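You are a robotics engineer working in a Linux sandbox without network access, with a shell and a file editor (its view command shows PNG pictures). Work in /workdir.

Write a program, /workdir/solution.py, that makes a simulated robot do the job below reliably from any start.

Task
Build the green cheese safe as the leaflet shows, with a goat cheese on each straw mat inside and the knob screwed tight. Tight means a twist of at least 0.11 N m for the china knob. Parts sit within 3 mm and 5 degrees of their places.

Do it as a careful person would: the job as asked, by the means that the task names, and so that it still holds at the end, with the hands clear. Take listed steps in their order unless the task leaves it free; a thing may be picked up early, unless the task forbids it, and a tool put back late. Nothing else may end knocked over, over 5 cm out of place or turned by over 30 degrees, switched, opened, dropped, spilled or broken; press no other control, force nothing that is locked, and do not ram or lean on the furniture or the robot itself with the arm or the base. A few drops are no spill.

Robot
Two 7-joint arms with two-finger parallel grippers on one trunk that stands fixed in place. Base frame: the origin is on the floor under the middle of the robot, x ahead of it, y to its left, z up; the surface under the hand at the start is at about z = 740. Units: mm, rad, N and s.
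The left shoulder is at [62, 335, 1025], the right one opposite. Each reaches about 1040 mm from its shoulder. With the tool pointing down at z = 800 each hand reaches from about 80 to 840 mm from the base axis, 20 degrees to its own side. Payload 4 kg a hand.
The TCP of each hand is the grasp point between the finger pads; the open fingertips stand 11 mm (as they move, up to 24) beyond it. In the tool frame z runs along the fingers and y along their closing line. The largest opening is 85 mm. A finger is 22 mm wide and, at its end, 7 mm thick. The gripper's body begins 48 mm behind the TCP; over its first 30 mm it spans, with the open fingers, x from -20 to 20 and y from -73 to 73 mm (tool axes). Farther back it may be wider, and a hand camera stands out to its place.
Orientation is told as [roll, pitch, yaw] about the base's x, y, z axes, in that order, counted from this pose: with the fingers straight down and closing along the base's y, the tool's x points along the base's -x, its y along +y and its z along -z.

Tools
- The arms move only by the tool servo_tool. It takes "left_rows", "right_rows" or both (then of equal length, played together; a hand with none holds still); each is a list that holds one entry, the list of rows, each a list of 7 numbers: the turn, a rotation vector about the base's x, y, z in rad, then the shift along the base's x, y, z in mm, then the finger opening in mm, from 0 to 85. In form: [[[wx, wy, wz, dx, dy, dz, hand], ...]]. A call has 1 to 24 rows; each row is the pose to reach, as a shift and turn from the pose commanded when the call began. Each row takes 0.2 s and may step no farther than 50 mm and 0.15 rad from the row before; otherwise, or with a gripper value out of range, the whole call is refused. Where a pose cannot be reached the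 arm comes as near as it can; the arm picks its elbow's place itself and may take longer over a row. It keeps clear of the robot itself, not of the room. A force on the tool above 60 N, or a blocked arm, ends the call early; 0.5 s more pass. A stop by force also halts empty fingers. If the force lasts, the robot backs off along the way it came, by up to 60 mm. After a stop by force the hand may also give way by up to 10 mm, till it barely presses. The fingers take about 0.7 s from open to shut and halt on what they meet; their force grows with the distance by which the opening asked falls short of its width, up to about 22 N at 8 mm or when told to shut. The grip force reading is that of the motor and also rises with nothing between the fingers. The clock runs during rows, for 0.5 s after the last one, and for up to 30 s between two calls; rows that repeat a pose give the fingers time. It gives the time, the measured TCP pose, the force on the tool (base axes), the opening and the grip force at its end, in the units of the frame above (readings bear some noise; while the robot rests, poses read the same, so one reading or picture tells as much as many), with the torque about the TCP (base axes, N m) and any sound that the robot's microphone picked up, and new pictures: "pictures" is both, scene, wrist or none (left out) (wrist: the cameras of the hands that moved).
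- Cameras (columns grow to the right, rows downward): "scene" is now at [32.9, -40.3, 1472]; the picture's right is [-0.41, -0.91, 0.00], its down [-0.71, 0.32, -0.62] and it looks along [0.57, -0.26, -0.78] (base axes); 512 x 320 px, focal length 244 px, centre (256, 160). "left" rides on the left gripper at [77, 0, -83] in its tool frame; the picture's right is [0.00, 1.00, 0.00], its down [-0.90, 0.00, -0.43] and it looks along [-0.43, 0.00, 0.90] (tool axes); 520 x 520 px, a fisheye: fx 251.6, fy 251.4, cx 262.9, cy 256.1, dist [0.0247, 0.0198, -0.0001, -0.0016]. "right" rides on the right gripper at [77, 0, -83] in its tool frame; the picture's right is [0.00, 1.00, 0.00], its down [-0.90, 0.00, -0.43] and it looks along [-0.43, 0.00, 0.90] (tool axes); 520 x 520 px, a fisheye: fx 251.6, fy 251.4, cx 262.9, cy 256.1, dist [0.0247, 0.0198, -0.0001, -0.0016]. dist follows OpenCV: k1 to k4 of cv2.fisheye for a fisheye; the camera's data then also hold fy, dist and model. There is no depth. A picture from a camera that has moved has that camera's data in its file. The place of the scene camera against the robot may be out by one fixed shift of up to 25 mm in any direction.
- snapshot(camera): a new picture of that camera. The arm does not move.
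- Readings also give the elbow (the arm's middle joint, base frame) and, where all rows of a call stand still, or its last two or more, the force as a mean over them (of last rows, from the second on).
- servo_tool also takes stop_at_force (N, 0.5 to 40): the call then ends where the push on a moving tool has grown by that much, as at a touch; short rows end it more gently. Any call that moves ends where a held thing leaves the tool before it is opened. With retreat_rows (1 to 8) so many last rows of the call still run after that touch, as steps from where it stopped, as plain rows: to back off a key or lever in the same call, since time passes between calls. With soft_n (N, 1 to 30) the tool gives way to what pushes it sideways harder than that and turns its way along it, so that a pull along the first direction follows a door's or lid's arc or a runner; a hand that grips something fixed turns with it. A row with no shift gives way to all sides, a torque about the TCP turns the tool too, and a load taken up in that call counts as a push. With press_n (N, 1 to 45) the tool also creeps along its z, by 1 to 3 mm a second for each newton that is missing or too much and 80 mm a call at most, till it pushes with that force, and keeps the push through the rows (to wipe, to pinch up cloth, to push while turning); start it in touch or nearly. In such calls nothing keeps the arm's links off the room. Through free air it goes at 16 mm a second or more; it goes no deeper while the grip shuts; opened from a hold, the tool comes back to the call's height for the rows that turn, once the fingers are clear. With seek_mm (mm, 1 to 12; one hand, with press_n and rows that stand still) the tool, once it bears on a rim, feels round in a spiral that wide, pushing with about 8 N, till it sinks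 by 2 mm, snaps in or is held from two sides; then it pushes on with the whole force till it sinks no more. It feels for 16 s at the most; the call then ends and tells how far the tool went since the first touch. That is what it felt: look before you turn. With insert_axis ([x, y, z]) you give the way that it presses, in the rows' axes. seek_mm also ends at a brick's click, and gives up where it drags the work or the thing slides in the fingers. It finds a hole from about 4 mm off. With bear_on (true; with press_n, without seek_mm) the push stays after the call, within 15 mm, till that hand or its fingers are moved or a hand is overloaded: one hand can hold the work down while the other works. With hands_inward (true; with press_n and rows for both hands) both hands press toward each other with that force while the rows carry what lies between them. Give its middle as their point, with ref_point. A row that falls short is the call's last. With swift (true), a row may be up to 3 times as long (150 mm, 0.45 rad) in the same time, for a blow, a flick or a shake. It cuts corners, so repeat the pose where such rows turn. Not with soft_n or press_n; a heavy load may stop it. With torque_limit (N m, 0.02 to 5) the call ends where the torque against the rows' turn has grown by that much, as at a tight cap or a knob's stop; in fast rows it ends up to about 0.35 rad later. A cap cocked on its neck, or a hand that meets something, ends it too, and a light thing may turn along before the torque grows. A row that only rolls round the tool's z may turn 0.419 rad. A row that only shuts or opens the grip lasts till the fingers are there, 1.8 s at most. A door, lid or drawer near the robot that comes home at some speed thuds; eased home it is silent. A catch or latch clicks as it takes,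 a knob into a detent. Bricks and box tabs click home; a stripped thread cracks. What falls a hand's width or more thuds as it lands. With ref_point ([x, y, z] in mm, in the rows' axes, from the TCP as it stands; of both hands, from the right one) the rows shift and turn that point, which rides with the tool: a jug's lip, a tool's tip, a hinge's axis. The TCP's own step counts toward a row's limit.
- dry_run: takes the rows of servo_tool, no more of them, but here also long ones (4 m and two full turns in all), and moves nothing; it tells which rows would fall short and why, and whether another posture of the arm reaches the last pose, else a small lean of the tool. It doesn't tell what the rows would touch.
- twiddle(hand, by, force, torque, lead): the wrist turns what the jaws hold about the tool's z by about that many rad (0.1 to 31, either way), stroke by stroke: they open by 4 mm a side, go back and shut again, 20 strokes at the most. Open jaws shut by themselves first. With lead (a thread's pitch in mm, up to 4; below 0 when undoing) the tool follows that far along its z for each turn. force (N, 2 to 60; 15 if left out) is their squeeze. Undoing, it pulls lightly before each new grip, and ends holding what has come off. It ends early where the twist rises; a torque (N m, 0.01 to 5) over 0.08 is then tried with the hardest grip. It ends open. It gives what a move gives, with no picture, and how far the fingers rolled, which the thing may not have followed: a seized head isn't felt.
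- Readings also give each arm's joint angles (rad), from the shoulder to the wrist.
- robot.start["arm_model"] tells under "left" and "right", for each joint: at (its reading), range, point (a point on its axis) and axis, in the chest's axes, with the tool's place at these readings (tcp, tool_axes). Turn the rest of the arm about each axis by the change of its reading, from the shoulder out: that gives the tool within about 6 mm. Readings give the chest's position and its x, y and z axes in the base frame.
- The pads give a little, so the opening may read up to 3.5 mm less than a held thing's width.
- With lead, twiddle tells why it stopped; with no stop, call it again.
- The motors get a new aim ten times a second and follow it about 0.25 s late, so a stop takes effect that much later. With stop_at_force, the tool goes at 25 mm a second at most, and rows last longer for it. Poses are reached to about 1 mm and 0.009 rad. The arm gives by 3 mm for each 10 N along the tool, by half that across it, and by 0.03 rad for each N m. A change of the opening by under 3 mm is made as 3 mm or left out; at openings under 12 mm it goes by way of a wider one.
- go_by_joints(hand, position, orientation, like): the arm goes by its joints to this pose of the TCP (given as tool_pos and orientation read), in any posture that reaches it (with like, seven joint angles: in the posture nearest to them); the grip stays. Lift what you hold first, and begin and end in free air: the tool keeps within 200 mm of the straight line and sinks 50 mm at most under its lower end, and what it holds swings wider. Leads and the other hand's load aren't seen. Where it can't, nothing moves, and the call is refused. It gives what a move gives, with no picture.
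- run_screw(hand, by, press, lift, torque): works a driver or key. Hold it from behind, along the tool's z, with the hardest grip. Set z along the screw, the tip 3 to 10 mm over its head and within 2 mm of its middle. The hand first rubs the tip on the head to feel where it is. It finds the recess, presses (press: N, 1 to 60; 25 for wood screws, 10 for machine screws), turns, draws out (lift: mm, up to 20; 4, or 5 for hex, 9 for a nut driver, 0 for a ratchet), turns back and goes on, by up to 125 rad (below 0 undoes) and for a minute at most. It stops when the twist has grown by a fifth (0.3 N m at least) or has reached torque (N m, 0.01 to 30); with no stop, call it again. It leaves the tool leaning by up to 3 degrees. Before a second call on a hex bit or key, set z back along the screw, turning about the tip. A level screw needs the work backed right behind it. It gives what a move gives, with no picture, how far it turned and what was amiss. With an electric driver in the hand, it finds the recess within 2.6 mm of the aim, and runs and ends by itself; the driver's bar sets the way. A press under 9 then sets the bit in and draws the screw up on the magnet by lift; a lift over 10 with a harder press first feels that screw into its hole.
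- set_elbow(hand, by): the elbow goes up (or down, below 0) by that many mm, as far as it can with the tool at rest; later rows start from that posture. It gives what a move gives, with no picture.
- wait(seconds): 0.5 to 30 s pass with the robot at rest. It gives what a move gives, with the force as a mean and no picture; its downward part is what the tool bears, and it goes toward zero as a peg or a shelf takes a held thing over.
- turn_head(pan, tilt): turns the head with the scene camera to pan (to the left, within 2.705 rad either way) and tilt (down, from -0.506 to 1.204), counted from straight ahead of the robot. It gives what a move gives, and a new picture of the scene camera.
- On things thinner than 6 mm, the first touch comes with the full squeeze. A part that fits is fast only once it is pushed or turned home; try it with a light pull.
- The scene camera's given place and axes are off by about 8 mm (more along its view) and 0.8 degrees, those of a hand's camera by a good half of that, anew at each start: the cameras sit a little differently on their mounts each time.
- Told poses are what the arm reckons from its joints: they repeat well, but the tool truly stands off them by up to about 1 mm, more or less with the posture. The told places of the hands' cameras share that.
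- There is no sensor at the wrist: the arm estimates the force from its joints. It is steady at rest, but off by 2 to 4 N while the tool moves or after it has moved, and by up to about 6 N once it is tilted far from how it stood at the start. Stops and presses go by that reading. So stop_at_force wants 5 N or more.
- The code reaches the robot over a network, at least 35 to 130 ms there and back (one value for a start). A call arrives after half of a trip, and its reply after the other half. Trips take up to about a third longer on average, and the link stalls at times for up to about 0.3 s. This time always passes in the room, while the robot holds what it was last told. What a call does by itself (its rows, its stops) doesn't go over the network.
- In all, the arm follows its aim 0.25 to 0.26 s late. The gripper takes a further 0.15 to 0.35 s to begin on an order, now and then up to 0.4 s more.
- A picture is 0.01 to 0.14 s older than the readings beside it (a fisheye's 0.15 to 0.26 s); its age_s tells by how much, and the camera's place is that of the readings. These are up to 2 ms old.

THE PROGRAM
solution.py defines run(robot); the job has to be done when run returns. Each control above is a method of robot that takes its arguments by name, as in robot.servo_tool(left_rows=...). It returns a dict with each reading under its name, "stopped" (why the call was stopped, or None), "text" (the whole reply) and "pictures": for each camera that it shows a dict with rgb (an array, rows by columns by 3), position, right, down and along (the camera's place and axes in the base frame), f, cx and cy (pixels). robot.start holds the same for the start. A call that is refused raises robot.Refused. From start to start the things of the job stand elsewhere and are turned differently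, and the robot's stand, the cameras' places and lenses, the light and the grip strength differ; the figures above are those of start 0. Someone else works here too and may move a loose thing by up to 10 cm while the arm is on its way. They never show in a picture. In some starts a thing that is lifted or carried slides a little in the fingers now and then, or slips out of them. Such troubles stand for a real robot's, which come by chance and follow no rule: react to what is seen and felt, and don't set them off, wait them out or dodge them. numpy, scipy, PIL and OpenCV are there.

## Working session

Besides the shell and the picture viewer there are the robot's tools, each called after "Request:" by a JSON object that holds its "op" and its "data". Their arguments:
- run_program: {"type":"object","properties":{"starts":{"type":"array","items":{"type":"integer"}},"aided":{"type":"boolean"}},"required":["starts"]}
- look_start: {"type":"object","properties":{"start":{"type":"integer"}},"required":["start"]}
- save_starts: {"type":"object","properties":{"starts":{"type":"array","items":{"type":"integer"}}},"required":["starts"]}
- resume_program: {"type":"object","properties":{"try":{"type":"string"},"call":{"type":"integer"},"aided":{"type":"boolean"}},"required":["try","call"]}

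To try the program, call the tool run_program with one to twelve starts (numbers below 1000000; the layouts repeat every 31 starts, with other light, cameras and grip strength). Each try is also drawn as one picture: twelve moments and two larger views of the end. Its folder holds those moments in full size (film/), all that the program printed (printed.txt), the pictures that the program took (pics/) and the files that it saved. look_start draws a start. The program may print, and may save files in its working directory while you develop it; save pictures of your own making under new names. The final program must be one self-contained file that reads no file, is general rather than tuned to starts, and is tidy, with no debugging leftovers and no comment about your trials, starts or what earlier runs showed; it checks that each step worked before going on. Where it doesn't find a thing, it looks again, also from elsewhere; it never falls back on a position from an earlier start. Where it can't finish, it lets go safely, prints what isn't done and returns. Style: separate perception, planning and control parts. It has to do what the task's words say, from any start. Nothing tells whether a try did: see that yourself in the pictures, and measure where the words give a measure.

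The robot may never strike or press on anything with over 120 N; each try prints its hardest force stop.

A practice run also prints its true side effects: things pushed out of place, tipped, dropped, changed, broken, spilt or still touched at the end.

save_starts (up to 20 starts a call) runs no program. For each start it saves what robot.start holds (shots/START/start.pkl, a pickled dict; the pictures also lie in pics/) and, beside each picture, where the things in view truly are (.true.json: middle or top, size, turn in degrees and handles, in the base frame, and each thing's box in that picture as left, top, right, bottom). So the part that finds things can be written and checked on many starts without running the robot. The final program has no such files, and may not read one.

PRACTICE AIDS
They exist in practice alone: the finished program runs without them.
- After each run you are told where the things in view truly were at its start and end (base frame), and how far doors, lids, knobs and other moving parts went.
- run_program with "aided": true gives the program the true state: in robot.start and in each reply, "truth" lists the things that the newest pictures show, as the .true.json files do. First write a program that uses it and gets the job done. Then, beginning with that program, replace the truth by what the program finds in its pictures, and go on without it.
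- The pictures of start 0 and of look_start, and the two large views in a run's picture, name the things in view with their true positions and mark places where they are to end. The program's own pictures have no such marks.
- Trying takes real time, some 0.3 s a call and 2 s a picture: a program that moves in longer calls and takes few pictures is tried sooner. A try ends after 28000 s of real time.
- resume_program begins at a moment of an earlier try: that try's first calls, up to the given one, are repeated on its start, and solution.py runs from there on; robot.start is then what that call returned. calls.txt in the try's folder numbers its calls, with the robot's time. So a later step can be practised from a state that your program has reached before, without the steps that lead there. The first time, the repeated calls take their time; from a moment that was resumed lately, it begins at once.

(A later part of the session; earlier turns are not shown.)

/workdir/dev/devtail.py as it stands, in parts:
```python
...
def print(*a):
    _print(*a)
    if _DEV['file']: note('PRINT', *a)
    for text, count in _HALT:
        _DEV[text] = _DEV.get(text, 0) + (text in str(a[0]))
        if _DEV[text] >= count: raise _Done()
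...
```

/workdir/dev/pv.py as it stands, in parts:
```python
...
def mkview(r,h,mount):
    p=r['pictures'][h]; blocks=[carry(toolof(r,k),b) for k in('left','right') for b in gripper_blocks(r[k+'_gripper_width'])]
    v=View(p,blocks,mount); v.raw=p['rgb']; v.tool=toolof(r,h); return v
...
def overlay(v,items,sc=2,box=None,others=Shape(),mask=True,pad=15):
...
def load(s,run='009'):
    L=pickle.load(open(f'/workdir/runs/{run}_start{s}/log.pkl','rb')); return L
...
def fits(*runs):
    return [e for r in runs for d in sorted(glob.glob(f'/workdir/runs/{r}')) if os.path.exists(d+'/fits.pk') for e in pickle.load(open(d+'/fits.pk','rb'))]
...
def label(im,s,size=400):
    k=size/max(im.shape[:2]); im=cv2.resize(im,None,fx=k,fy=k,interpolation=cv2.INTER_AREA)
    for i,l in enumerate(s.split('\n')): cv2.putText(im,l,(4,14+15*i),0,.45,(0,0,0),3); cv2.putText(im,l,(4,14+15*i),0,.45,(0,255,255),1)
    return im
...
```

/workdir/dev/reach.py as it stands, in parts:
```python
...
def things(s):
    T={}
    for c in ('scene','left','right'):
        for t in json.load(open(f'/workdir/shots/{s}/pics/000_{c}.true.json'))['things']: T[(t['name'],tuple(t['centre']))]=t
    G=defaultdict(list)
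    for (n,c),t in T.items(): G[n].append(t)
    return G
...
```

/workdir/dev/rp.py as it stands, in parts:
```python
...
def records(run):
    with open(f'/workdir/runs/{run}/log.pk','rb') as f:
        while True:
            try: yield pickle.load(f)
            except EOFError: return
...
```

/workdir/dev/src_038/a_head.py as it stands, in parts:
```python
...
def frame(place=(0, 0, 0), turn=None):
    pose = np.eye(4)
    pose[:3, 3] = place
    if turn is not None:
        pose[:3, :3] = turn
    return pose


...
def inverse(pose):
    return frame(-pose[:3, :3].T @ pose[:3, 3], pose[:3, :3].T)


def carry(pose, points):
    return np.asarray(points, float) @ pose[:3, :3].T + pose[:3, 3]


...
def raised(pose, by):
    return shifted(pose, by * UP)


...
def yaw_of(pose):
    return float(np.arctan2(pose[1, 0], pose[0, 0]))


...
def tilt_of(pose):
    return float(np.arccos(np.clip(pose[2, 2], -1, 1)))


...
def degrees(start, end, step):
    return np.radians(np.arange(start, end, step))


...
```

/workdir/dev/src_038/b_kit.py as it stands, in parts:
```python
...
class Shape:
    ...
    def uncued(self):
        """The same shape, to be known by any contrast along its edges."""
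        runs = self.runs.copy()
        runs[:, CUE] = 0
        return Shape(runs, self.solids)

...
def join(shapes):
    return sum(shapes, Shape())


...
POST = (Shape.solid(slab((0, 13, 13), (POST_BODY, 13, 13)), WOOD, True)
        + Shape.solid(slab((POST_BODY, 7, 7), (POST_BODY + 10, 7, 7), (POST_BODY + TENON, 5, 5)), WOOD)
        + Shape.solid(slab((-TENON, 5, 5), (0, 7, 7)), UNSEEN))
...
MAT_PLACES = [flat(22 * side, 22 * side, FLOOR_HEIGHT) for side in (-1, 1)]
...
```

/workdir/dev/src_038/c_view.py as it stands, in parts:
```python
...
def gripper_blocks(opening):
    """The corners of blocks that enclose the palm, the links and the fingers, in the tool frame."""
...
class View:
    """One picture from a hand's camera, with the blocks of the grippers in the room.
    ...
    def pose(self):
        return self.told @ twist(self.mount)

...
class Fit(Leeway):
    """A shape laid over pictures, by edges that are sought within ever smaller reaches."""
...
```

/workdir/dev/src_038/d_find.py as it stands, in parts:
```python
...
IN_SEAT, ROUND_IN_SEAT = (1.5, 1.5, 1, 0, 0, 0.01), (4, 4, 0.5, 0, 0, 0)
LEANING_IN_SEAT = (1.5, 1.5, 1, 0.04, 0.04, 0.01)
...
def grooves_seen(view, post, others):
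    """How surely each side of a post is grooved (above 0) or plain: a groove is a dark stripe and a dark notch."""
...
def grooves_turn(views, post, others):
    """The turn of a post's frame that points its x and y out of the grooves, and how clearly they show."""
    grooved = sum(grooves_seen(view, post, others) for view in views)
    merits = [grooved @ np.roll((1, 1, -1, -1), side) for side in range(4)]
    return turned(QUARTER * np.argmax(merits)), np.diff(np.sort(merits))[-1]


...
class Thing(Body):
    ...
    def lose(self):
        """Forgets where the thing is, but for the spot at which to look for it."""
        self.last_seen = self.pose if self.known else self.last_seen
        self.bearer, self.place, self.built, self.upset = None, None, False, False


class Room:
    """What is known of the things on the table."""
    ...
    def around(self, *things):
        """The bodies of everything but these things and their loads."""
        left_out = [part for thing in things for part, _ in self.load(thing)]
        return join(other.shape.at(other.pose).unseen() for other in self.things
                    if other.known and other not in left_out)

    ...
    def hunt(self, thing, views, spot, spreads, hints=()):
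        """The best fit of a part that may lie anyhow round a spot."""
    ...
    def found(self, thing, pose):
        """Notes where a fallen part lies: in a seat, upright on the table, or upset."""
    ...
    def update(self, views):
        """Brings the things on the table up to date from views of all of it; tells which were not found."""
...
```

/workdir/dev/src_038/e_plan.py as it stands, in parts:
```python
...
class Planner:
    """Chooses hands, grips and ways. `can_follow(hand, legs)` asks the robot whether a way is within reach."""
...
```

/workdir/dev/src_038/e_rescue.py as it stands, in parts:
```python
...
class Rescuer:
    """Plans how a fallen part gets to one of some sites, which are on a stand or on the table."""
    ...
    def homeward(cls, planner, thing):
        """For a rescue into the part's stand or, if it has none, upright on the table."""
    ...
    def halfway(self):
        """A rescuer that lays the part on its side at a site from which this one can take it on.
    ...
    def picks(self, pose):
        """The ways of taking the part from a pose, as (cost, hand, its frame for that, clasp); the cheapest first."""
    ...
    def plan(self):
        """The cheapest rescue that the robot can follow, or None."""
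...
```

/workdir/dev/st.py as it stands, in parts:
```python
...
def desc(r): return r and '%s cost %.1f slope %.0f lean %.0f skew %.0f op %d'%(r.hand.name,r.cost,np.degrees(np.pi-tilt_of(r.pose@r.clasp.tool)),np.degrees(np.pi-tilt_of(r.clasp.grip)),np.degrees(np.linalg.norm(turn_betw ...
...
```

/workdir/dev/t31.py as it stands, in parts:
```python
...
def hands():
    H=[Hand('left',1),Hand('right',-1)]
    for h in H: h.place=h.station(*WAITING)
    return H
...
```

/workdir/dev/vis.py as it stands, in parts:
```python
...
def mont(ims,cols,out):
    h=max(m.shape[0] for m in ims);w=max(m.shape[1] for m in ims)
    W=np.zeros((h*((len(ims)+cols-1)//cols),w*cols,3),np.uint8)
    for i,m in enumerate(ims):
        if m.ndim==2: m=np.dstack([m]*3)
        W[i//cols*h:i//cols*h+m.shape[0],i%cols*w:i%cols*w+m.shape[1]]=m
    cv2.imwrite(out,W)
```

```bash
cd /workdir; head -c 1500 runs/038_start215/calls.txt; echo; ls runs/038_start215/pics | head -8; cat runs/038_start215/pics/$(ls runs/038_start215/pics | grep json | sed -n 6p); echo; grep -n -i "left the tool" runs/038_start21[58]/calls.txt | cut -c1-250; sed -n 1,200p runs/039_start218/notes.txt | grep -v "dry\|update\|grooves" | cut -c1-210 | sed -n 12,62p
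```

```text
1 2.2 s servo_tool
2 4.2 s servo_tool
3 6.6 s servo_tool
4 10.5 s servo_tool
5 13.9 s servo_tool
6 24.8 s servo_tool
7 24.9 s dry_run
8 30.5 s servo_tool
9 33.3 s servo_tool
10 35.2 s servo_tool
11 36.6 s servo_tool
12 41.0 s servo_tool
13 42.9 s servo_tool
14 43.8 s servo_tool
15 45.0 s servo_tool
16 46.2 s servo_tool
17 47.2 s servo_tool
18 47.5 s dry_run
19 52.3 s servo_tool
20 55.1 s servo_tool
21 57.3 s servo_tool
22 58.6 s servo_tool
23 62.8 s servo_tool
24 64.6 s servo_tool
25 65.6 s servo_tool
26 66.8 s servo_tool
27 68.0 s servo_tool
28 69.0 s servo_tool
29 73.2 s servo_tool
30 73.3 s dry_run
31 77.7 s servo_tool
32 81.2 s servo_tool
33 82.4 s servo_tool
34 83.8 s servo_tool
35 88.0 s servo_tool
36 88.1 s dry_run
37 91.7 s servo_tool
38 92.7 s servo_tool
39 94.6 s servo_tool
40 98.4 s servo_tool
41 99.3 s servo_tool
42 101.0 s servo_tool
43 102.3 s servo_tool
44 103.3 s servo_tool
45 103.7 s dry_run
46 107.0 s servo_tool
47 110.5 s servo_tool
48 111.7 s servo_tool
49 113.1 s servo_tool
50 117.5 s servo_tool
51 118.4 s servo_tool
52 120.7 s servo_tool
53 124.5 s servo_tool
54 125.4 s servo_tool
55 126.8 s servo_tool
56 128.2 s servo_tool
57 129.1 s servo_tool
58 129.4 s dry_run
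59 131.8 s servo_tool
60 135.3 s servo_tool
61 136.6 s servo_tool
62 138.0 s servo_tool
63 142.3 s servo_tool
64 143.3 s servo_tool
65 145.3 s servo_tool
66 149.2 s servo_tool
67 150.2 s servo_tool
68 151.7 s servo_tool
69 153.1 s servo_tool
70 154.1 s servo_tool
71 154.3 s dry_run
72 157.1 s s
000_left.json
000_left.png
000_right.json
000_right.png
000_scene.json
000_scene.png
001_left.json
001_left.png
{"position": [482.3, 284.8, 1040.8], "right": [-0.1445, 0.9895, -0.0014], "down": [0.7288, 0.1074, 0.6762], "along": [0.6693, 0.0967, -0.7368], "f": 251.6, "cx": 262.9, "cy": 256.1, "fy": 251.4, "dist": [0.0247, 0.0198, -0.0001, -0.0016], "model": "fisheye", "age_s": 0.248}
9 34s move cheese left 1.02 0.000 [548.6 75.3 768.0]
10 39s sight cheese 0.000 30 [0.000 0.000 0.000]
10 39s PRINT Hitch: the cheese is not where it was
10 39s STATE saved
13 47s search cheese [[0.95 92 523.0 428.0 740.0] [0.32 89 616.0 -648.0 740.0] [0.26 89 678.0 -645.0 740.0] [0.28 97 677.0 -491.0 740.0] [0.41 68 679.0 -570.0 740.0]]
13 47s survey [] <roof 584,264,768 err -1.2,-0.4,0.5 y-0 t0> <floor 525,54,754 err -1.5,0.4,0.0 y-0 t0> <rack 490,-204,752 err -0.3,-0.5,0.0 y-0 t0> <holder 639,-260,750 err -1.3,-1.2,0.0 y0 t0> <leaflet 812,31
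15 51s move cheese left 0.40 0.000 [548.8 75.1 768.0]
16 55s sight cheese 0.89 30 [0.55 0.014 0.064]
16 55s located <cheese 524,428,756 err -0.3,-0.1,0.0 t0>
18 60s pinch 48.2 49.6 2.00 None
18 60s gripped 49.6 2.00
20 65s sight floor 0.99 100 [0.041 -0.039 -0.41 0.000 -0.000 -0.000]
22 68s sight floor 0.99 100 [0.077 -0.11 -0.75 0.000 0.000 -0.001]
25 72s sight floor 0.82 149 [-0.045 0.20 -0.72 0.000 -0.000 0.000]
25 72s settle cheese 0.40 30 [-5.64 0.64 -0.031]
25 72s PRINT Hitch: the cheese does not show on the floor
25 72s STATE saved
28 79s hunt cheese [[97 0.96 519.0 389.0 765.0] [97 0.96 519.0 389.0 765.0] [96 0.97 519.0 389.0 765.0] [96 0.96 519.0 389.0 765.0]]
41 108s hunt cheese [[177 0.90 520.0 389.0 765.0] [177 0.90 520.0 389.0 765.0] [176 0.90 520.0 389.0 765.0] [176 0.89 520.0 389.0 765.0]]
41 108s found True None 87.1 <cheese 520,389,765 err -0.4,0.4,-0.1 t88>
41 108s survey [] <roof 584,264,768 err -1.2,-0.4,0.5 y-0 t0> <floor 525,55,754 err -1.6,0.6,0.0 y-0 t0> <rack 490,-204,752 err -0.2,-0.5,0.0 y-0 t0> <holder 639,-260,750> <leaflet 811,31,872 err 0.4,0.2,-1.0 y
42 108s rescue left 6.52 slope 38.4 lean 55.0 skew 0.000 [-8.26 -8.26 24.2] 59.0
45 126s pinch 48.2 49.6 2.30 None
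45 126s gripped 49.6 2.30
46 128s picked 49.6 2.50 [-0.085 0.26 25.2]
53 144s survey [] <roof 584,264,768 err -1.3,-0.4,0.5 y-0 t0> <floor 525,54,754 err -1.6,0.4,0.0 y-0 t0> <rack 490,-205,752 err -0.2,-0.8,0.0 y-0 t0> <holder 639,-260,750 err -1.3,-1.5,0.0 y0 t0> <leaflet 812,3
55 148s move cheese left 0.41 0.000 [548.7 75.0 768.0]
56 151s sight cheese 0.84 30 [0.48 0.089 0.047]
56 151s located <cheese 523,429,756 err -1.0,0.5,-1.0 t179>
58 156s pinch 48.2 49.2 1.40 None
58 156s gripped 49.2 1.40
60 162s sight floor 0.99 99 [0.10 0.034 -0.70 0.001 -0.000 -0.000]
62 164s sight floor 0.99 100 [0.29 -0.15 -0.47 0.000 0.000 -0.000]
65 168s sight floor 0.92 148 [-0.25 0.33 -0.44 -0.001 0.000 0.000]
65 168s settle cheese 0.96 30 [0.52 0.58 0.054]
65 168s located <cheese 549,76,784 err -0.7,-0.2,0.1 t180>
65 168s built True [-0.62 -0.47 0.054] <cheese 549,76,784 err -0.7,-0.2,0.1 t180>
66 168s move cheese left 1.57 0.000 [502.2 34.0 768.0]
67 172s sight cheese 0.96 30 [0.28 0.35 0.030]
67 172s located <cheese 776,342,756 err -0.9,0.3,0.0 t0>
69 177s pinch 48.2 49.2 0.10 None
71 181s pinch 47.7 49.2 1.20 stopped in row 6 (left hand): the held thing left the tool; the commanded pose is now the measured one
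73 184s pinch 47.7 49.2 1.70 None
73 184s gripped 49.2 1.70
75 190s sight floor 0.95 100 [-0.15 -0.003 -0.34 0.000 0.000 0.000]
77 193s sight floor 0.90 94 [0.028 -0.26 -0.32 -0.000 0.000 -0.000]
80 196s sight floor 0.92 150 [0.037 0.072 -0.17 -0.000 0.001 0.001]
80 196s settle cheese 0.97 30 [0.48 -0.11 -0.002]
80 196s located <cheese 503,34,784 err -0.3,-0.3,-0.0 t0>
80 196s built True [0.49 -0.086 -0.002] <cheese 503,34,784 err -0.3,-0.3,-0.0 t0>
82 200s move post right 6.41 7.00 [597.4 118.2 768.0]
```

```bash
cd /workdir; cat dev/pv.py | head -40; python3 - <<'EOF'
import glob,json,os
for run in ('038_start215','038_start218'):
    out=[]
    for f in sorted(glob.glob(f'runs/{run}/pics/*_right.json'))[:75]:
        p=json.load(open(f))['position']; out.append('%s:%d,%d,%d'%(os.path.basename(f)[:3],*p))
    print(run,' '.join(out))
print(' '.join(l.split()[0]+':'+l.split()[1]+l.split()[3][0] for l in open('runs/038_start215/calls.txt').readlines()[66:150]))
print(' '.join(l.split()[0]+':'+l.split()[1]+l.split()[3][0] for l in open('runs/038_start218/calls.txt').readlines()[25:70]))
EOF
```

```text
import sys,pickle,glob,json,os
sys.path.insert(0,'/workdir/dev')
note=lambda *a:None
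for f in sorted(glob.glob('/workdir/src/*.py')): exec(compile(open(f).read(),f,'exec'))
from vis import mont
from reach import things
np.set_printoptions(precision=2,suppress=True,linewidth=170)
D=np.radians
CAM=frame((77,0,-83),Rotation.from_matrix(np.array([[0,1,0],[-.9026,0,-.4305],[-.4305,0,.9026]]).T).as_matrix())
def toolof(r,h): return frame(r[h+'_tool_pos'],Rotation.from_euler('xyz',r[h+'_orientation']).as_matrix()@TOOL_DOWN)
def mkview(r,h,mount):
    p=r['pictures'][h]; blocks=[carry(toolof(r,k),b) for k in('left','right') for b in gripper_blocks(r[k+'_gripper_width'])]
    v=View(p,blocks,mount); v.raw=p['rgb']; v.tool=toolof(r,h); return v
def pk(f,mount,opening=None):
    r=pickle.load(open(f,'rb')); return mkview(r,list(r['pictures'])[0],mount,opening)
def overlay(v,items,sc=2,box=None,others=Shape(),mask=True,pad=15):
    im=cv2.resize(v.raw[:,:,::-1],None,fx=sc,fy=sc,interpolation=cv2.INTER_CUBIC); P=[]
    if mask:
        cs,_=cv2.findContours(cv2.resize(v.clear,None,fx=sc,fy=sc,interpolation=cv2.INTER_NEAREST),cv2.RETR_LIST,cv2.CHAIN_APPROX_NONE); cv2.drawContours(im,cs,-1,(255,120,0),1)
    for shape,pose in items:
        runs,cr=visible_runs(v,shape,pose,others)
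        if not len(runs): continue
        a=v.project(carry(pose,runs[:,MIDDLE]-runs[:,SPAN]*.6)); b=v.project(carry(pose,runs[:,MIDDLE]+runs[:,SPAN]*.6)); P.append(a)
        for p,q,c in zip(a,b,cr): cv2.line(im,tuple((((p+.5)*sc-.5)*16).astype(int)),tuple((((q+.5)*sc-.5)*16).astype(int)),(255,0,0) if c else (255,0,255),1,cv2.LINE_AA,4)
    if isinstance(box,str) and P:
        P=np.vstack(P); box=np.clip(np.r_[P.min(0)-pad,P.max(0)+pad],0,520).astype(int)
    if box is not None and not isinstance(box,str): im=im[int(box[1]*sc):int(box[3]*sc),int(box[0]*sc):int(box[2]*sc)]
    return im[::-1,::-1].copy()
def rectv(v,o,u,w,half,res=6,grid=5):
    hx,hy=half; a=np.arange(-hx*res,hx*res+1)/res; b=np.arange(-hy*res,hy*res+1)/res; A,B=np.meshgrid(a,b)
    X=np.array(o,float)+A[...,None]*np.array(u)+B[...,None]*np.array(w)
    im=cv2.remap(v.raw,v.project(X).astype(np.float32),None,cv2.INTER_CUBIC)[:,:,::-1].copy()
    for x in range(-(int(hx)//grid)*grid,int(hx)+1,grid):
        for y in range(-(int(hy)//grid)*grid,int(hy)+1,grid): cv2.circle(im,(int((x+hx)*res),int((y+hy)*res)),1,(255,0,255) if x and y else (0,0,255),-1)
    return im
def load(s,run='009'):
    L=pickle.load(open(f'/workdir/runs/{run}_start{s}/log.pkl','rb')); return L
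def truths(L):
    T={}
    for tag,r in L:
038_start215 000:410,-240,1134 001:424,-318,1093 002:482,-285,1041 003:463,-125,1073 005:522,-123,1042 006:564,-152,1043 041:745,-143,990 050:700,24,974 054:701,25,935 058:700,26,996 060:732,-258,990 067:574,-139,974 071:575,-138,936 075:574,-139,998 077:653,-266,990 083:476,58,974 087:477,62,935 091:476,62,996 093:750,-97,999 100:423,-318,1092 102:483,-285,1042 103:462,-125,1072 113:812,-284,1050 115:671,-284,1050 117:811,-41,1049 122:656,-153,980 130:431,-166,963 133:432,-166,926 137:433,-165,987 139:500,-237,963 145:622,16,1065 148:623,17,1022 153:623,18,986 155:509,-279,964 161:483,-18,1064 164:482,-17,1021 168:482,-16,984 171:517,-320,964 176:508,-151,1065 180:508,-150,1023 184:509,-151,986 187:676,-331,964 193:490,-7,1064 196:488,-4,1041 198:488,-4,1052 202:490,-7,1043 204:489,-8,1054 207:489,-6,1042 209:490,-6,1054 212:490,-7,1043 214:489,-9,1056 218:489,-8,1043 220:489,-9,1055 223:490,-11,1044 234:489,-13,1074 237:490,-13,1046 239:491,-13,1058 243:490,-14,1046 245:490,-14,1058 248:491,-14,1046 250:491,-14,1059 253:490,-15,1047 255:491,-16,1060 259:492,-16,1048 261:492,-16,1060 264:491,-18,1048 275:490,-20,1078 278:492,-19,1048 280:492,-19,1062 283:493,-24,1050 285:493,-24,1063 289:492,-24,1052 291:492,-25,1064 294:493,-25,1050 296:493,-25,1064
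038_start218 000:433,-187,1072 004:423,-319,1093 005:483,-284,1042 006:462,-125,1072 008:521,-123,1043 009:564,-152,1043 044:634,-165,998 052:424,-318,1093 054:483,-285,1041 055:462,-125,1072 056:503,-410,1037 058:351,-199,1092 059:508,-130,1051 060:423,-319,1093 062:483,-286,1042 063:461,-125,1072 074:782,-306,1049 077:712,-427,1050 079:573,-427,1050 081:713,-184,1049 082:423,-319,1093 084:482,-286,1041 085:462,-124,1073 086:503,-410,1037 087:352,-200,1093 089:508,-130,1051 090:422,-318,1092 091:483,-285,1042 092:462,-125,1072 106:772,-244,1049 108:704,-367,1051 110:563,-366,1049 112:423,-318,1093 113:482,-285,1041 114:463,-125,1073 116:503,-410,1036 117:352,-200,1093 118:509,-129,1052 119:423,-318,1092 121:483,-285,1042 122:462,-125,1072 135:774,-251,1050 137:702,-370,1050 139:565,-372,1050 140:423,-318,1093 142:482,-285,1042 143:462,-125,1072 144:503,-411,1037 145:352,-199,1093 146:508,-131,1051 147:422,-318,1093 149:482,-286,1041 150:463,-124,1072 162:773,-247,1050 165:703,-368,1050 167:564,-368,1050 168:422,-318,1092 169:483,-285,1042 170:462,-125,1072 171:504,-410,1036 173:352,-200,1093 174:507,-129,1051 175:424,-319,1093 176:482,-285,1041 177:462,-125,1072 187:780,-306,1050 189:712,-427,1050 191:570,-426,1051 193:711,-184,1049 195:423,-319,1093 196:483,-284,1041 197:462,-125,1073 198:503,-412,1037 199:352,-199,1093 200:508,-129,1051
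67:150.2s 68:151.7s 69:153.1s 70:154.1s 71:154.3d 72:157.1s 73:160.6s 74:162.0s 75:163.3s 76:164.6s 77:166.0s 78:170.4s 79:172.4s 80:174.7s 81:187.8s 82:187.9d 83:190.9s 84:191.0d 85:193.2s 86:197.8s 87:197.9d 88:202.2s 89:202.3d 90:206.3s 91:206.4d 92:211.4s 93:218.0d 94:223.6s 95:225.0s 96:228.7s 97:230.5s 98:231.9s 99:235.5s 100:235.6d 101:239.2s 102:240.1s 103:242.2s 104:246.1s 105:247.1s 106:249.3s 107:250.7s 108:251.6s 109:252.0d 110:254.0s 111:257.1s 112:258.3s 113:259.7s 114:263.6s 115:264.6s 116:266.9s 117:270.6s 118:271.6s 119:276.5s 120:277.7s 121:278.9s 122:279.8s 123:280.1d 124:283.9s 125:287.0s 126:288.2s 127:289.6s 128:292.9s 129:293.9s 130:296.2s 131:299.9s 132:300.9s 133:305.5s 134:307.1s 135:308.3s 136:309.2s 137:309.5d 138:312.5s 139:315.6s 140:316.8s 141:318.2s 142:321.0s 143:321.9s 144:324.2s 145:328.0s 146:329.0s 147:333.6s 148:334.8s 149:336.0s 150:336.9s
26:74.2s 27:75.2s 28:76.4s 29:77.5s 30:78.5s 31:82.1s 32:82.2d 33:86.0s 34:89.5s 35:90.6s 36:92.0s 37:93.4s 38:94.8s 39:99.0s 40:101.0s 41:103.5s 42:108.0s 43:110.8s 44:113.3s 45:118.2s 46:120.2s 47:122.7s 48:137.1s 49:137.1d 50:140.4s 51:140.7d 52:145.6s 53:146.4s 54:150.9s 55:151.0d 56:154.9s 57:155.0d 58:157.3s 59:157.3d 60:159.7s 61:159.8d 62:162.4s 63:173.6s 64:175.6s 65:178.0s 66:182.3s 67:185.1s 68:187.5s 69:192.7s 70:194.7s
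```

```bash
cd /workdir/dev; cat t31.py | head -50; cat > d218.py <<'EOF'
from st import *
from PIL import Image
def picview(run,i,h,mount,opening=85):
    p=json.load(open(f'/workdir/runs/{run}/pics/{i:03d}_{h}.json')); p['rgb']=np.array(Image.open(f'/workdir/runs/{run}/pics/{i:03d}_{h}.png').convert('RGB'))
    told=frame(p['position'],Rotation.from_matrix(np.column_stack([p['right'],p['down'],p['along']])).as_matrix()); tool=told@inverse(CAM)
    v=View(p,[carry(tool,b) for b in gripper_blocks(opening)],mount); v.raw=p['rgb']; v.tool=tool; return v
def picviews(run,a,b,mounts):
    return [picview(run,int(os.path.basename(f)[:3]),os.path.basename(f)[4:-5],mounts[os.path.basename(f)[4:-5]]) for f in sorted(glob.glob(f'/workdir/runs/{run}/pics/*t.json')) if a<=int(os.path.basename(f)[:3])<=b]
def restore(S):
    R=Room(); R.front=S['front']; ob=lambda b:None if b is None or isinstance(b,str) else R.things[b]
    for t,(b,p,built,upset,seen,seats) in zip(R.things,S['things']): t.bearer,t.place,t.built,t.upset,t.last_seen,t.seats=ob(b),p,built,upset,seen,[(ob(b),p) for b,p in seats]
    return R
def s218():
    S=pickle.load(open('/workdir/runs/039_start218/state25.pk','rb')); T=S['things']
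    for k,m in zip((5,6),MAT_PLACES): T[k]=(1,m,True,False,None,[])
    hold=T[3][1]; k=min(range(8,12),key=lambda k:np.linalg.norm((hold@T[k][1])[:2,3]-(638,-230)))
    T[k]=(None,None,False,False,raised(hold@T[k][1],22),[(3,T[k][1])]); S['n']=38; S['takes']=3
    return S,k
if __name__=='__main__':
    S,k=s218(); pickle.dump(S,open('/workdir/runs/039_start218/state38.pk','wb')); R=restore(S); th=R.things[k]; run='038_start218'
    print([os.path.basename(f)[:-5] for f in sorted(glob.glob(f'/workdir/runs/{run}/pics/*t.json'))][:75])
EOF
python3 d218.py
```

```text
from fv import *
import time
def hands():
    H=[Hand('left',1),Hand('right',-1)]
    for h in H: h.place=h.station(*WAITING)
    return H
if __name__=='__main__':
  for run in (sys.argv[1:] or RUNS):
    R,th,over,near,T=fell(run); t=time.time(); R.front=R.around().corners[:,0].min()
    f=R.hunt(th,near,th.last_seen,(50,110)); R.found(th,f.pose); t1=time.time()
    pickle.dump(f.pose,open(f'/workdir/runs/{run}/pose.pk','wb'))
    print(run[9:],th.name,'q %.2f'%f.quality,(carry(f.pose,th.shape.middle)-T['centre']).round(1),th.upset,end=' ')
    if th.upset:
        P=Planner(R,hands(),lambda *a:True); S=Rescuer.homeward(P,th); n=len(S.picks(th.pose)); r=S.plan() or th.name=="post" and S.halfway().plan()
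        print('picks',n,'places',len(S.places),r and '%s cost %.1f slope %.0f lean %.0f skew %.0f op %d'%(r.hand.name,r.cost,np.degrees(np.pi-tilt_of(r.pose@r.clasp.tool)),np.degrees(np.pi-tilt_of(r.clasp.grip)),np.degrees(np.linalg.norm(turn_between(r.clasp.grip,r.clasp.tool))),r.clasp.opening),end=' ')
    print('%.0fs %.0fs'%(t1-t,time.time()-t1),flush=True)
['000_left', '000_right', '004_left', '004_right', '005_left', '005_right', '006_left', '006_right', '008_left', '008_right', '009_left', '009_right', '014_left', '020_left', '023_left', '026_left', '028_left', '034_left', '037_left', '041_left', '044_right', '052_left', '052_right', '054_left', '054_right', '055_left', '055_right', '056_left', '056_right', '058_left', '058_right', '059_left', '059_right', '060_left', '060_right', '062_left', '062_right', '063_left', '063_right', '067_left', '071_left', '074_right', '077_right', '079_right', '081_right', '082_left', '082_right', '084_left', '084_right', '085_left', '085_right', '086_left', '086_right', '087_left', '087_right', '089_left', '089_right', '090_left', '090_right', '091_left', '091_right', '092_left', '092_right', '097_left', '100_left', '102_left', '106_right', '108_right', '110_right', '112_left', '112_right', '113_left', '113_right', '114_left', '114_right']
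```

```bash
cd /workdir/dev; cat > t50.py <<'EOF'
from d218 import *
S,k=s218(); R=restore(S); th=R.things[k]; run='038_start218'; M=S['mounts']
R.first_views=picviews(run,4,9,M); over=picviews(run,60,63,M); near=picviews(run,67,81,M)
t=time.time(); f=R.hunt(th,near,th.last_seen,(40,90)); R.found(th,f.pose); print('q',f.quality,carry(f.pose,th.shape.middle),np.degrees(tilt_of(th.pose)),th.upset,time.time()-t)
for o in R.things:
    if o.bearer and o.known:
        for nm,V in(('over',over),('near',near)):
            g=Fit(V,o.shape.uncued(),o.pose,IN_SEAT,R.around(o),(3,2,2)); print(o.name,o.pose[:3,3].round(),nm,'%.2f %d'%(g.quality,g.count),end=' | ')
        print()
p3=R.things[k-1] if R.things[k-1].pose[1,3]<-250 else R.things[k+1]
p3.lose(); f=R.hunt(p3,near,p3.last_seen,(40,90)); R.found(p3,f.pose); print('q',f.quality,carry(f.pose,th.shape.middle),np.degrees(tilt_of(p3.pose)),p3.upset)
pickle.dump([(t.place) for t in R.things],open('/tmp/d218.pk','wb'))
mont([label(overlay(v,[(POST,p.pose) for p in R.posts],3,'a',mask=False),'',480) for v in near],3,'/workdir/v/a.png')
P=Planner(R,hands(),lambda *a:True)
for x in(th,p3):
    Sx=Rescuer.homeward(P,x); print(len(Sx.picks(x.pose)),len(Sx.places),desc(Sx.plan()),desc(Sx.halfway().plan()))
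EOF
time python3 t50.py
```

```text
q 0.4989487745489672 [ 668.32 -489.73  757.35] 89.04222683139842 True 6.142131328582764
cheese [549.  75. 768.] over 0.84 143 | cheese [549.  75. 768.] near 0.00 0 | 
cheese [502.  34. 768.] over 0.79 131 | cheese [502.  34. 768.] near 0.71 7 | 
post [ 643. -347.  760.] over 0.80 164 | post [ 643. -347.  760.] near 0.79 205 | 
post [ 640. -289.  760.] over 0.34 173 | post [ 640. -289.  760.] near 0.25 260 | 
post [ 634. -173.  760.] over 0.88 212 | post [ 634. -173.  760.] near 0.80 188 | 
panel [ 488. -267.  745.] over 0.84 190 | panel [ 488. -267.  745.] near 0.83 371 | 
panel [ 489. -225.  745.] over 0.87 217 | panel [ 489. -225.  745.] near 0.84 309 | 
panel [ 490. -183.  745.] over 0.84 246 | panel [ 490. -183.  745.] near 0.88 238 | 
panel [ 491. -141.  745.] over 0.85 245 | panel [ 491. -141.  745.] near 0.85 173 | 
q 0.7958484315607826 [ 631.81 -250.51  805.93] 47.36707699878667 True
65 8 right cost 9.6 slope 61 lean 30 skew 0 op 35 None
92 8 right cost 2.8 slope 17 lean 30 skew 0 op 35 None
real	0m15.434s
user	0m15.280s
sys	0m0.416s
```

View /workdir/v/a.png

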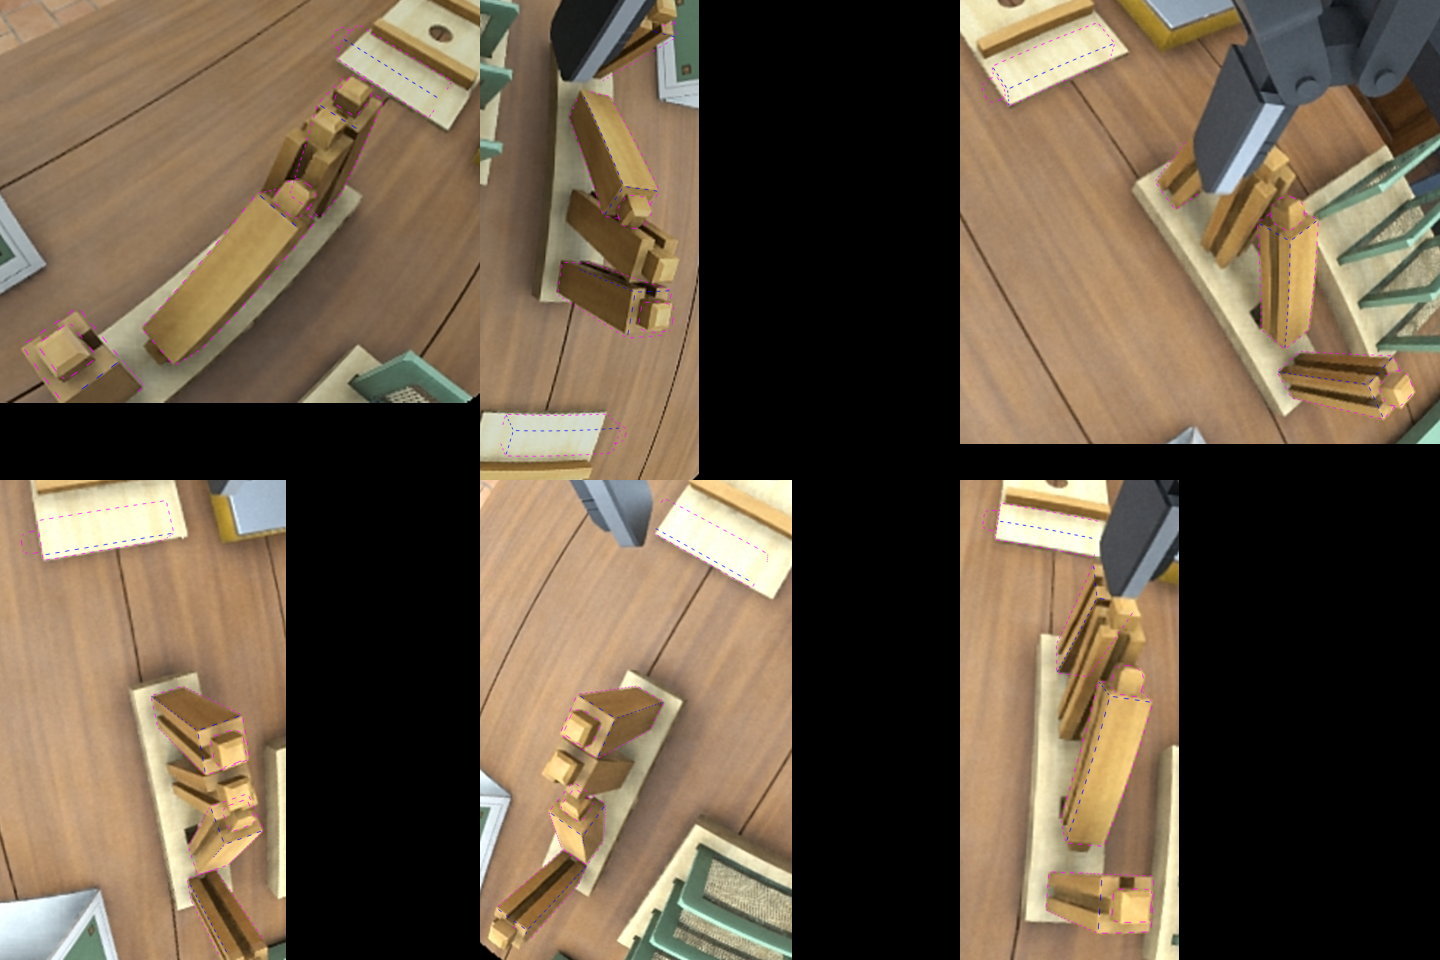

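```bash
cd /workdir/dev; (python3 rp.py 037_start201 037_start202 037_start203 037_start204 > /tmp/a.txt &  python3 rp.py 037_start205 037_start207 039_start215 037_start208 > /tmp/b.txt; wait); cat > t51.py <<'EOF'
from d218 import *
def roomof(state):
    R=Room()
    for t,(n,b,p,built) in zip(R.things,state):
        if isinstance(b,tuple): t.bearer,t.place=None,None
        else: t.bearer,t.place,t.built=(None if b is None else R.things[b]),p,built
    return R
for run in '037_start201 037_start202 037_start203 037_start204 037_start205 037_start207 039_start215 037_start208'.split():
    E=pickle.load(open(f'/workdir/runs/{run}/fits.pk','rb')); M={}
    for e in E:
        for h,m in zip(e['hands'],e['mounts']): M[h]=m
    out=[]
    for e in E:
        if e['kind']=='settle' and e['name']=='post':
            R=roomof(e['after']); p=R.things[e['thing']]; V=[mkview(e['reply'],h,M[h]) for h in e['reply']['pictures']]; s=p.bearer.name[0]
            for v in V:
                g=grooves_seen(v,p.pose,R.around(p)); m=[g@np.roll((1,1,-1,-1),k) for k in range(4)]; s+=' %.1f'%(m[0]-max(m[1:]))
            if len(V)>1:
                t,c=grooves_turn(V,p.pose,R.around(p)); s+=' =%.1f'%(c if abs(yaw_of(t))<.1 else -c)
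            out.append(s)
    print(run,' | '.join(out))
EOF
python3 t51.py; ls /workdir/runs/*/state*.pk | wc -l
```

```text
037_start201 h 7.9 | f 7.2 1.2 =8.4 | h 7.5 | f 6.0 -0.5 =5.6 | h 2.3 | f -0.1 1.6 =1.9 | h 4.9 | f 0.2 -0.1 =1.4
037_start202 h 8.7 | f 8.8 0.6 =9.9 | h 7.6 | f 9.0 0.7 =9.7 | h 8.6 | f 4.8 1.6 =7.4 | h 6.0 | f 2.9 0.6 =3.5
037_start203 h 6.5 | f 8.0 0.4 =9.3 | f 7.0 | f 8.3 | h 6.5 | f 8.5 1.2 =9.7 | h 7.5 | f 8.5 0.6 =9.1 | h 1.1 | f -0.3 3.9 =3.5
037_start204 h 5.8 | f 0.3 1.2 =1.5 | h 8.1 | f 8.2 -0.2 =8.7 | h 4.5 | f -0.3 1.6 =3.4 | h 2.8 | f 2.0 0.1 =3.3
037_start205 h 8.2 | f 9.7 0.7 =10.4 | h 8.2 | f 7.9 -0.8 =7.2 | h 5.7 | f 2.6 1.7 =5.6 | h 3.3 | f 1.0 1.3 =2.3
037_start207 h 6.5 | f 5.5 1.2 =6.7 | h 7.6 | f 6.0 -0.6 =5.4 | h 6.5 | f 4.3 3.4 =7.7 | h 3.4 | f 5.3 0.1 =6.6
039_start215 h 8.5 | f 9.1 0.4 =9.5 | h 8.2 | f 8.0 0.0 =8.3 | h 3.0 | f 6.0 3.8 =10.1 | h 8.5 | f 6.1 1.2 =7.4
037_start208 h 7.0 | f 3.5 0.7 =4.7 | h 7.1 | f 7.3 -0.4 =7.5 | h 4.6 | f 2.8 1.7 =6.0 | h 3.8 | f 2.6 1.0 =3.6
136
```

```bash
cd /workdir/dev; cat > t52.py <<'EOF'
from d218 import *
from rp import records
import collections
Q=collections.defaultdict(list)
runs=sorted({f.split('/')[-2] for f in glob.glob('/workdir/runs/*/state*.pk')})[int(sys.argv[1])::2]
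for run in runs:
    if not os.path.exists(f'/workdir/runs/{run}/log.pk'): continue
    L=list(records(run)); base=0
    states=sorted(glob.glob(f'/workdir/runs/{run}/state*.pk'),key=lambda f:int(f.split('state')[1][:-3]))[:3]
    if L[0][2]['time_s']>5: continue
    for f in states:
        S=pickle.load(open(f,'rb')); n=S['n']
        if run=='039_start218' and n==38: continue
        rs=[r for nm,a,r in L[n+1:n+8] if not isinstance(r,str) and len(r.get('pictures',{}))==2][:3]
        if len(rs)<3: continue
        R=restore(S); V=[mkview(r,h,S['mounts'][h]) for r in rs for h in('left','right')]
        for t in R.things:
            if t.upset and not t.bearer: t.lose()
        R.update(V); low=[]
        for o in R.things:
            if o.bearer and o.known:
                g=Fit(V,o.shape.uncued(),o.pose,LEANING_IN_SEAT if o.may_lean else IN_SEAT,R.around(o),(3,2,2)); Q[o.name,o.bearer.name].append(round(g.quality,2))
                if g.quality<.62: low.append('%s/%s %.2f %d'%(o.name,o.bearer.name,g.quality,g.count))
        print(run,n,low,flush=True)
for k,v in Q.items(): print(k,len(v),sorted(v)[:8])
EOF
(timeout 400 python3 t52.py 0 > /tmp/a.txt 2>&1 & timeout 400 python3 t52.py 1 > /tmp/b.txt 2>&1; wait); cat /tmp/a.txt /tmp/b.txt | sed 's/np.float64//g' | cut -c1-220
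```

```text
025_start113 9 []
025_start113 15 []
025_start113 21 []
029_start3108 108 ['panel/floor 0.58 276']
029_start3310 132 []
029_start3508 126 []
029_start3508 142 []
029_start3508 158 []
029_start3710 138 []
029_start3909 125 []
029_start3909 126 []
029_start3909 127 []
037_start206 175 []
037_start211 160 ['panel/floor 0.59 109']
037_start211 190 ['panel/floor 0.44 45']
039_start218 10 []
039_start218 25 []
('post', 'holder') 20 [0.86, 0.86, 0.87, 0.87, 0.87, 0.87, 0.88, 0.88]
('panel', 'rack') 31 [0.7, 0.71, 0.72, 0.76, 0.78, 0.78, 0.78, 0.79]
('cheese', 'floor') 24 [0.63, 0.66, 0.67, 0.68, 0.68, 0.7, 0.7, 0.71]
('post', 'floor') 48 [0.63, 0.63, 0.63, 0.73, 0.75, 0.76, 0.76, 0.76]
('panel', 'floor') 28 [0.44, 0.58, 0.59, 0.66, 0.67, 0.67, 0.68, 0.71]
('roof', 'floor') 1 [0.81]
025_start117 127 []
025_start117 144 []
025_start117 162 []
029_start3007 93 ['post/floor 0.61 131']
029_start3007 181 []
029_start3007 200 []
029_start3209 122 []
029_start3209 172 []
029_start3209 181 []
029_start3407 65 ['post/holder 0.47 158']
029_start3407 106 ['post/holder 0.50 157']
029_start3407 147 []
029_start3609 118 []
029_start3808 107 ['panel/floor 0.59 225']
029_start3808 161 ['panel/floor 0.60 227']
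029_start3808 164 ['panel/floor 0.61 227']
037_start209 145 ['panel/floor 0.59 123']
037_start212 10 []
('cheese', 'floor') 34 [0.65, 0.71, 0.72, 0.75, 0.75, 0.76, 0.76, 0.76]
('post', 'floor') 59 [0.61, 0.7, 0.71, 0.72, 0.73, 0.73, 0.73, 0.75]
('panel', 'rack') 30 [0.71, 0.71, 0.72, 0.73, 0.74, 0.77, 0.81, 0.81]
('panel', 'floor') 31 [0.59, 0.59, 0.6, 0.61, 0.67, 0.68, 0.69, 0.69]
('post', 'holder') 9 [0.47, 0.5, 0.87, 0.88, 0.89, 0.89, 0.9, 0.91]
```

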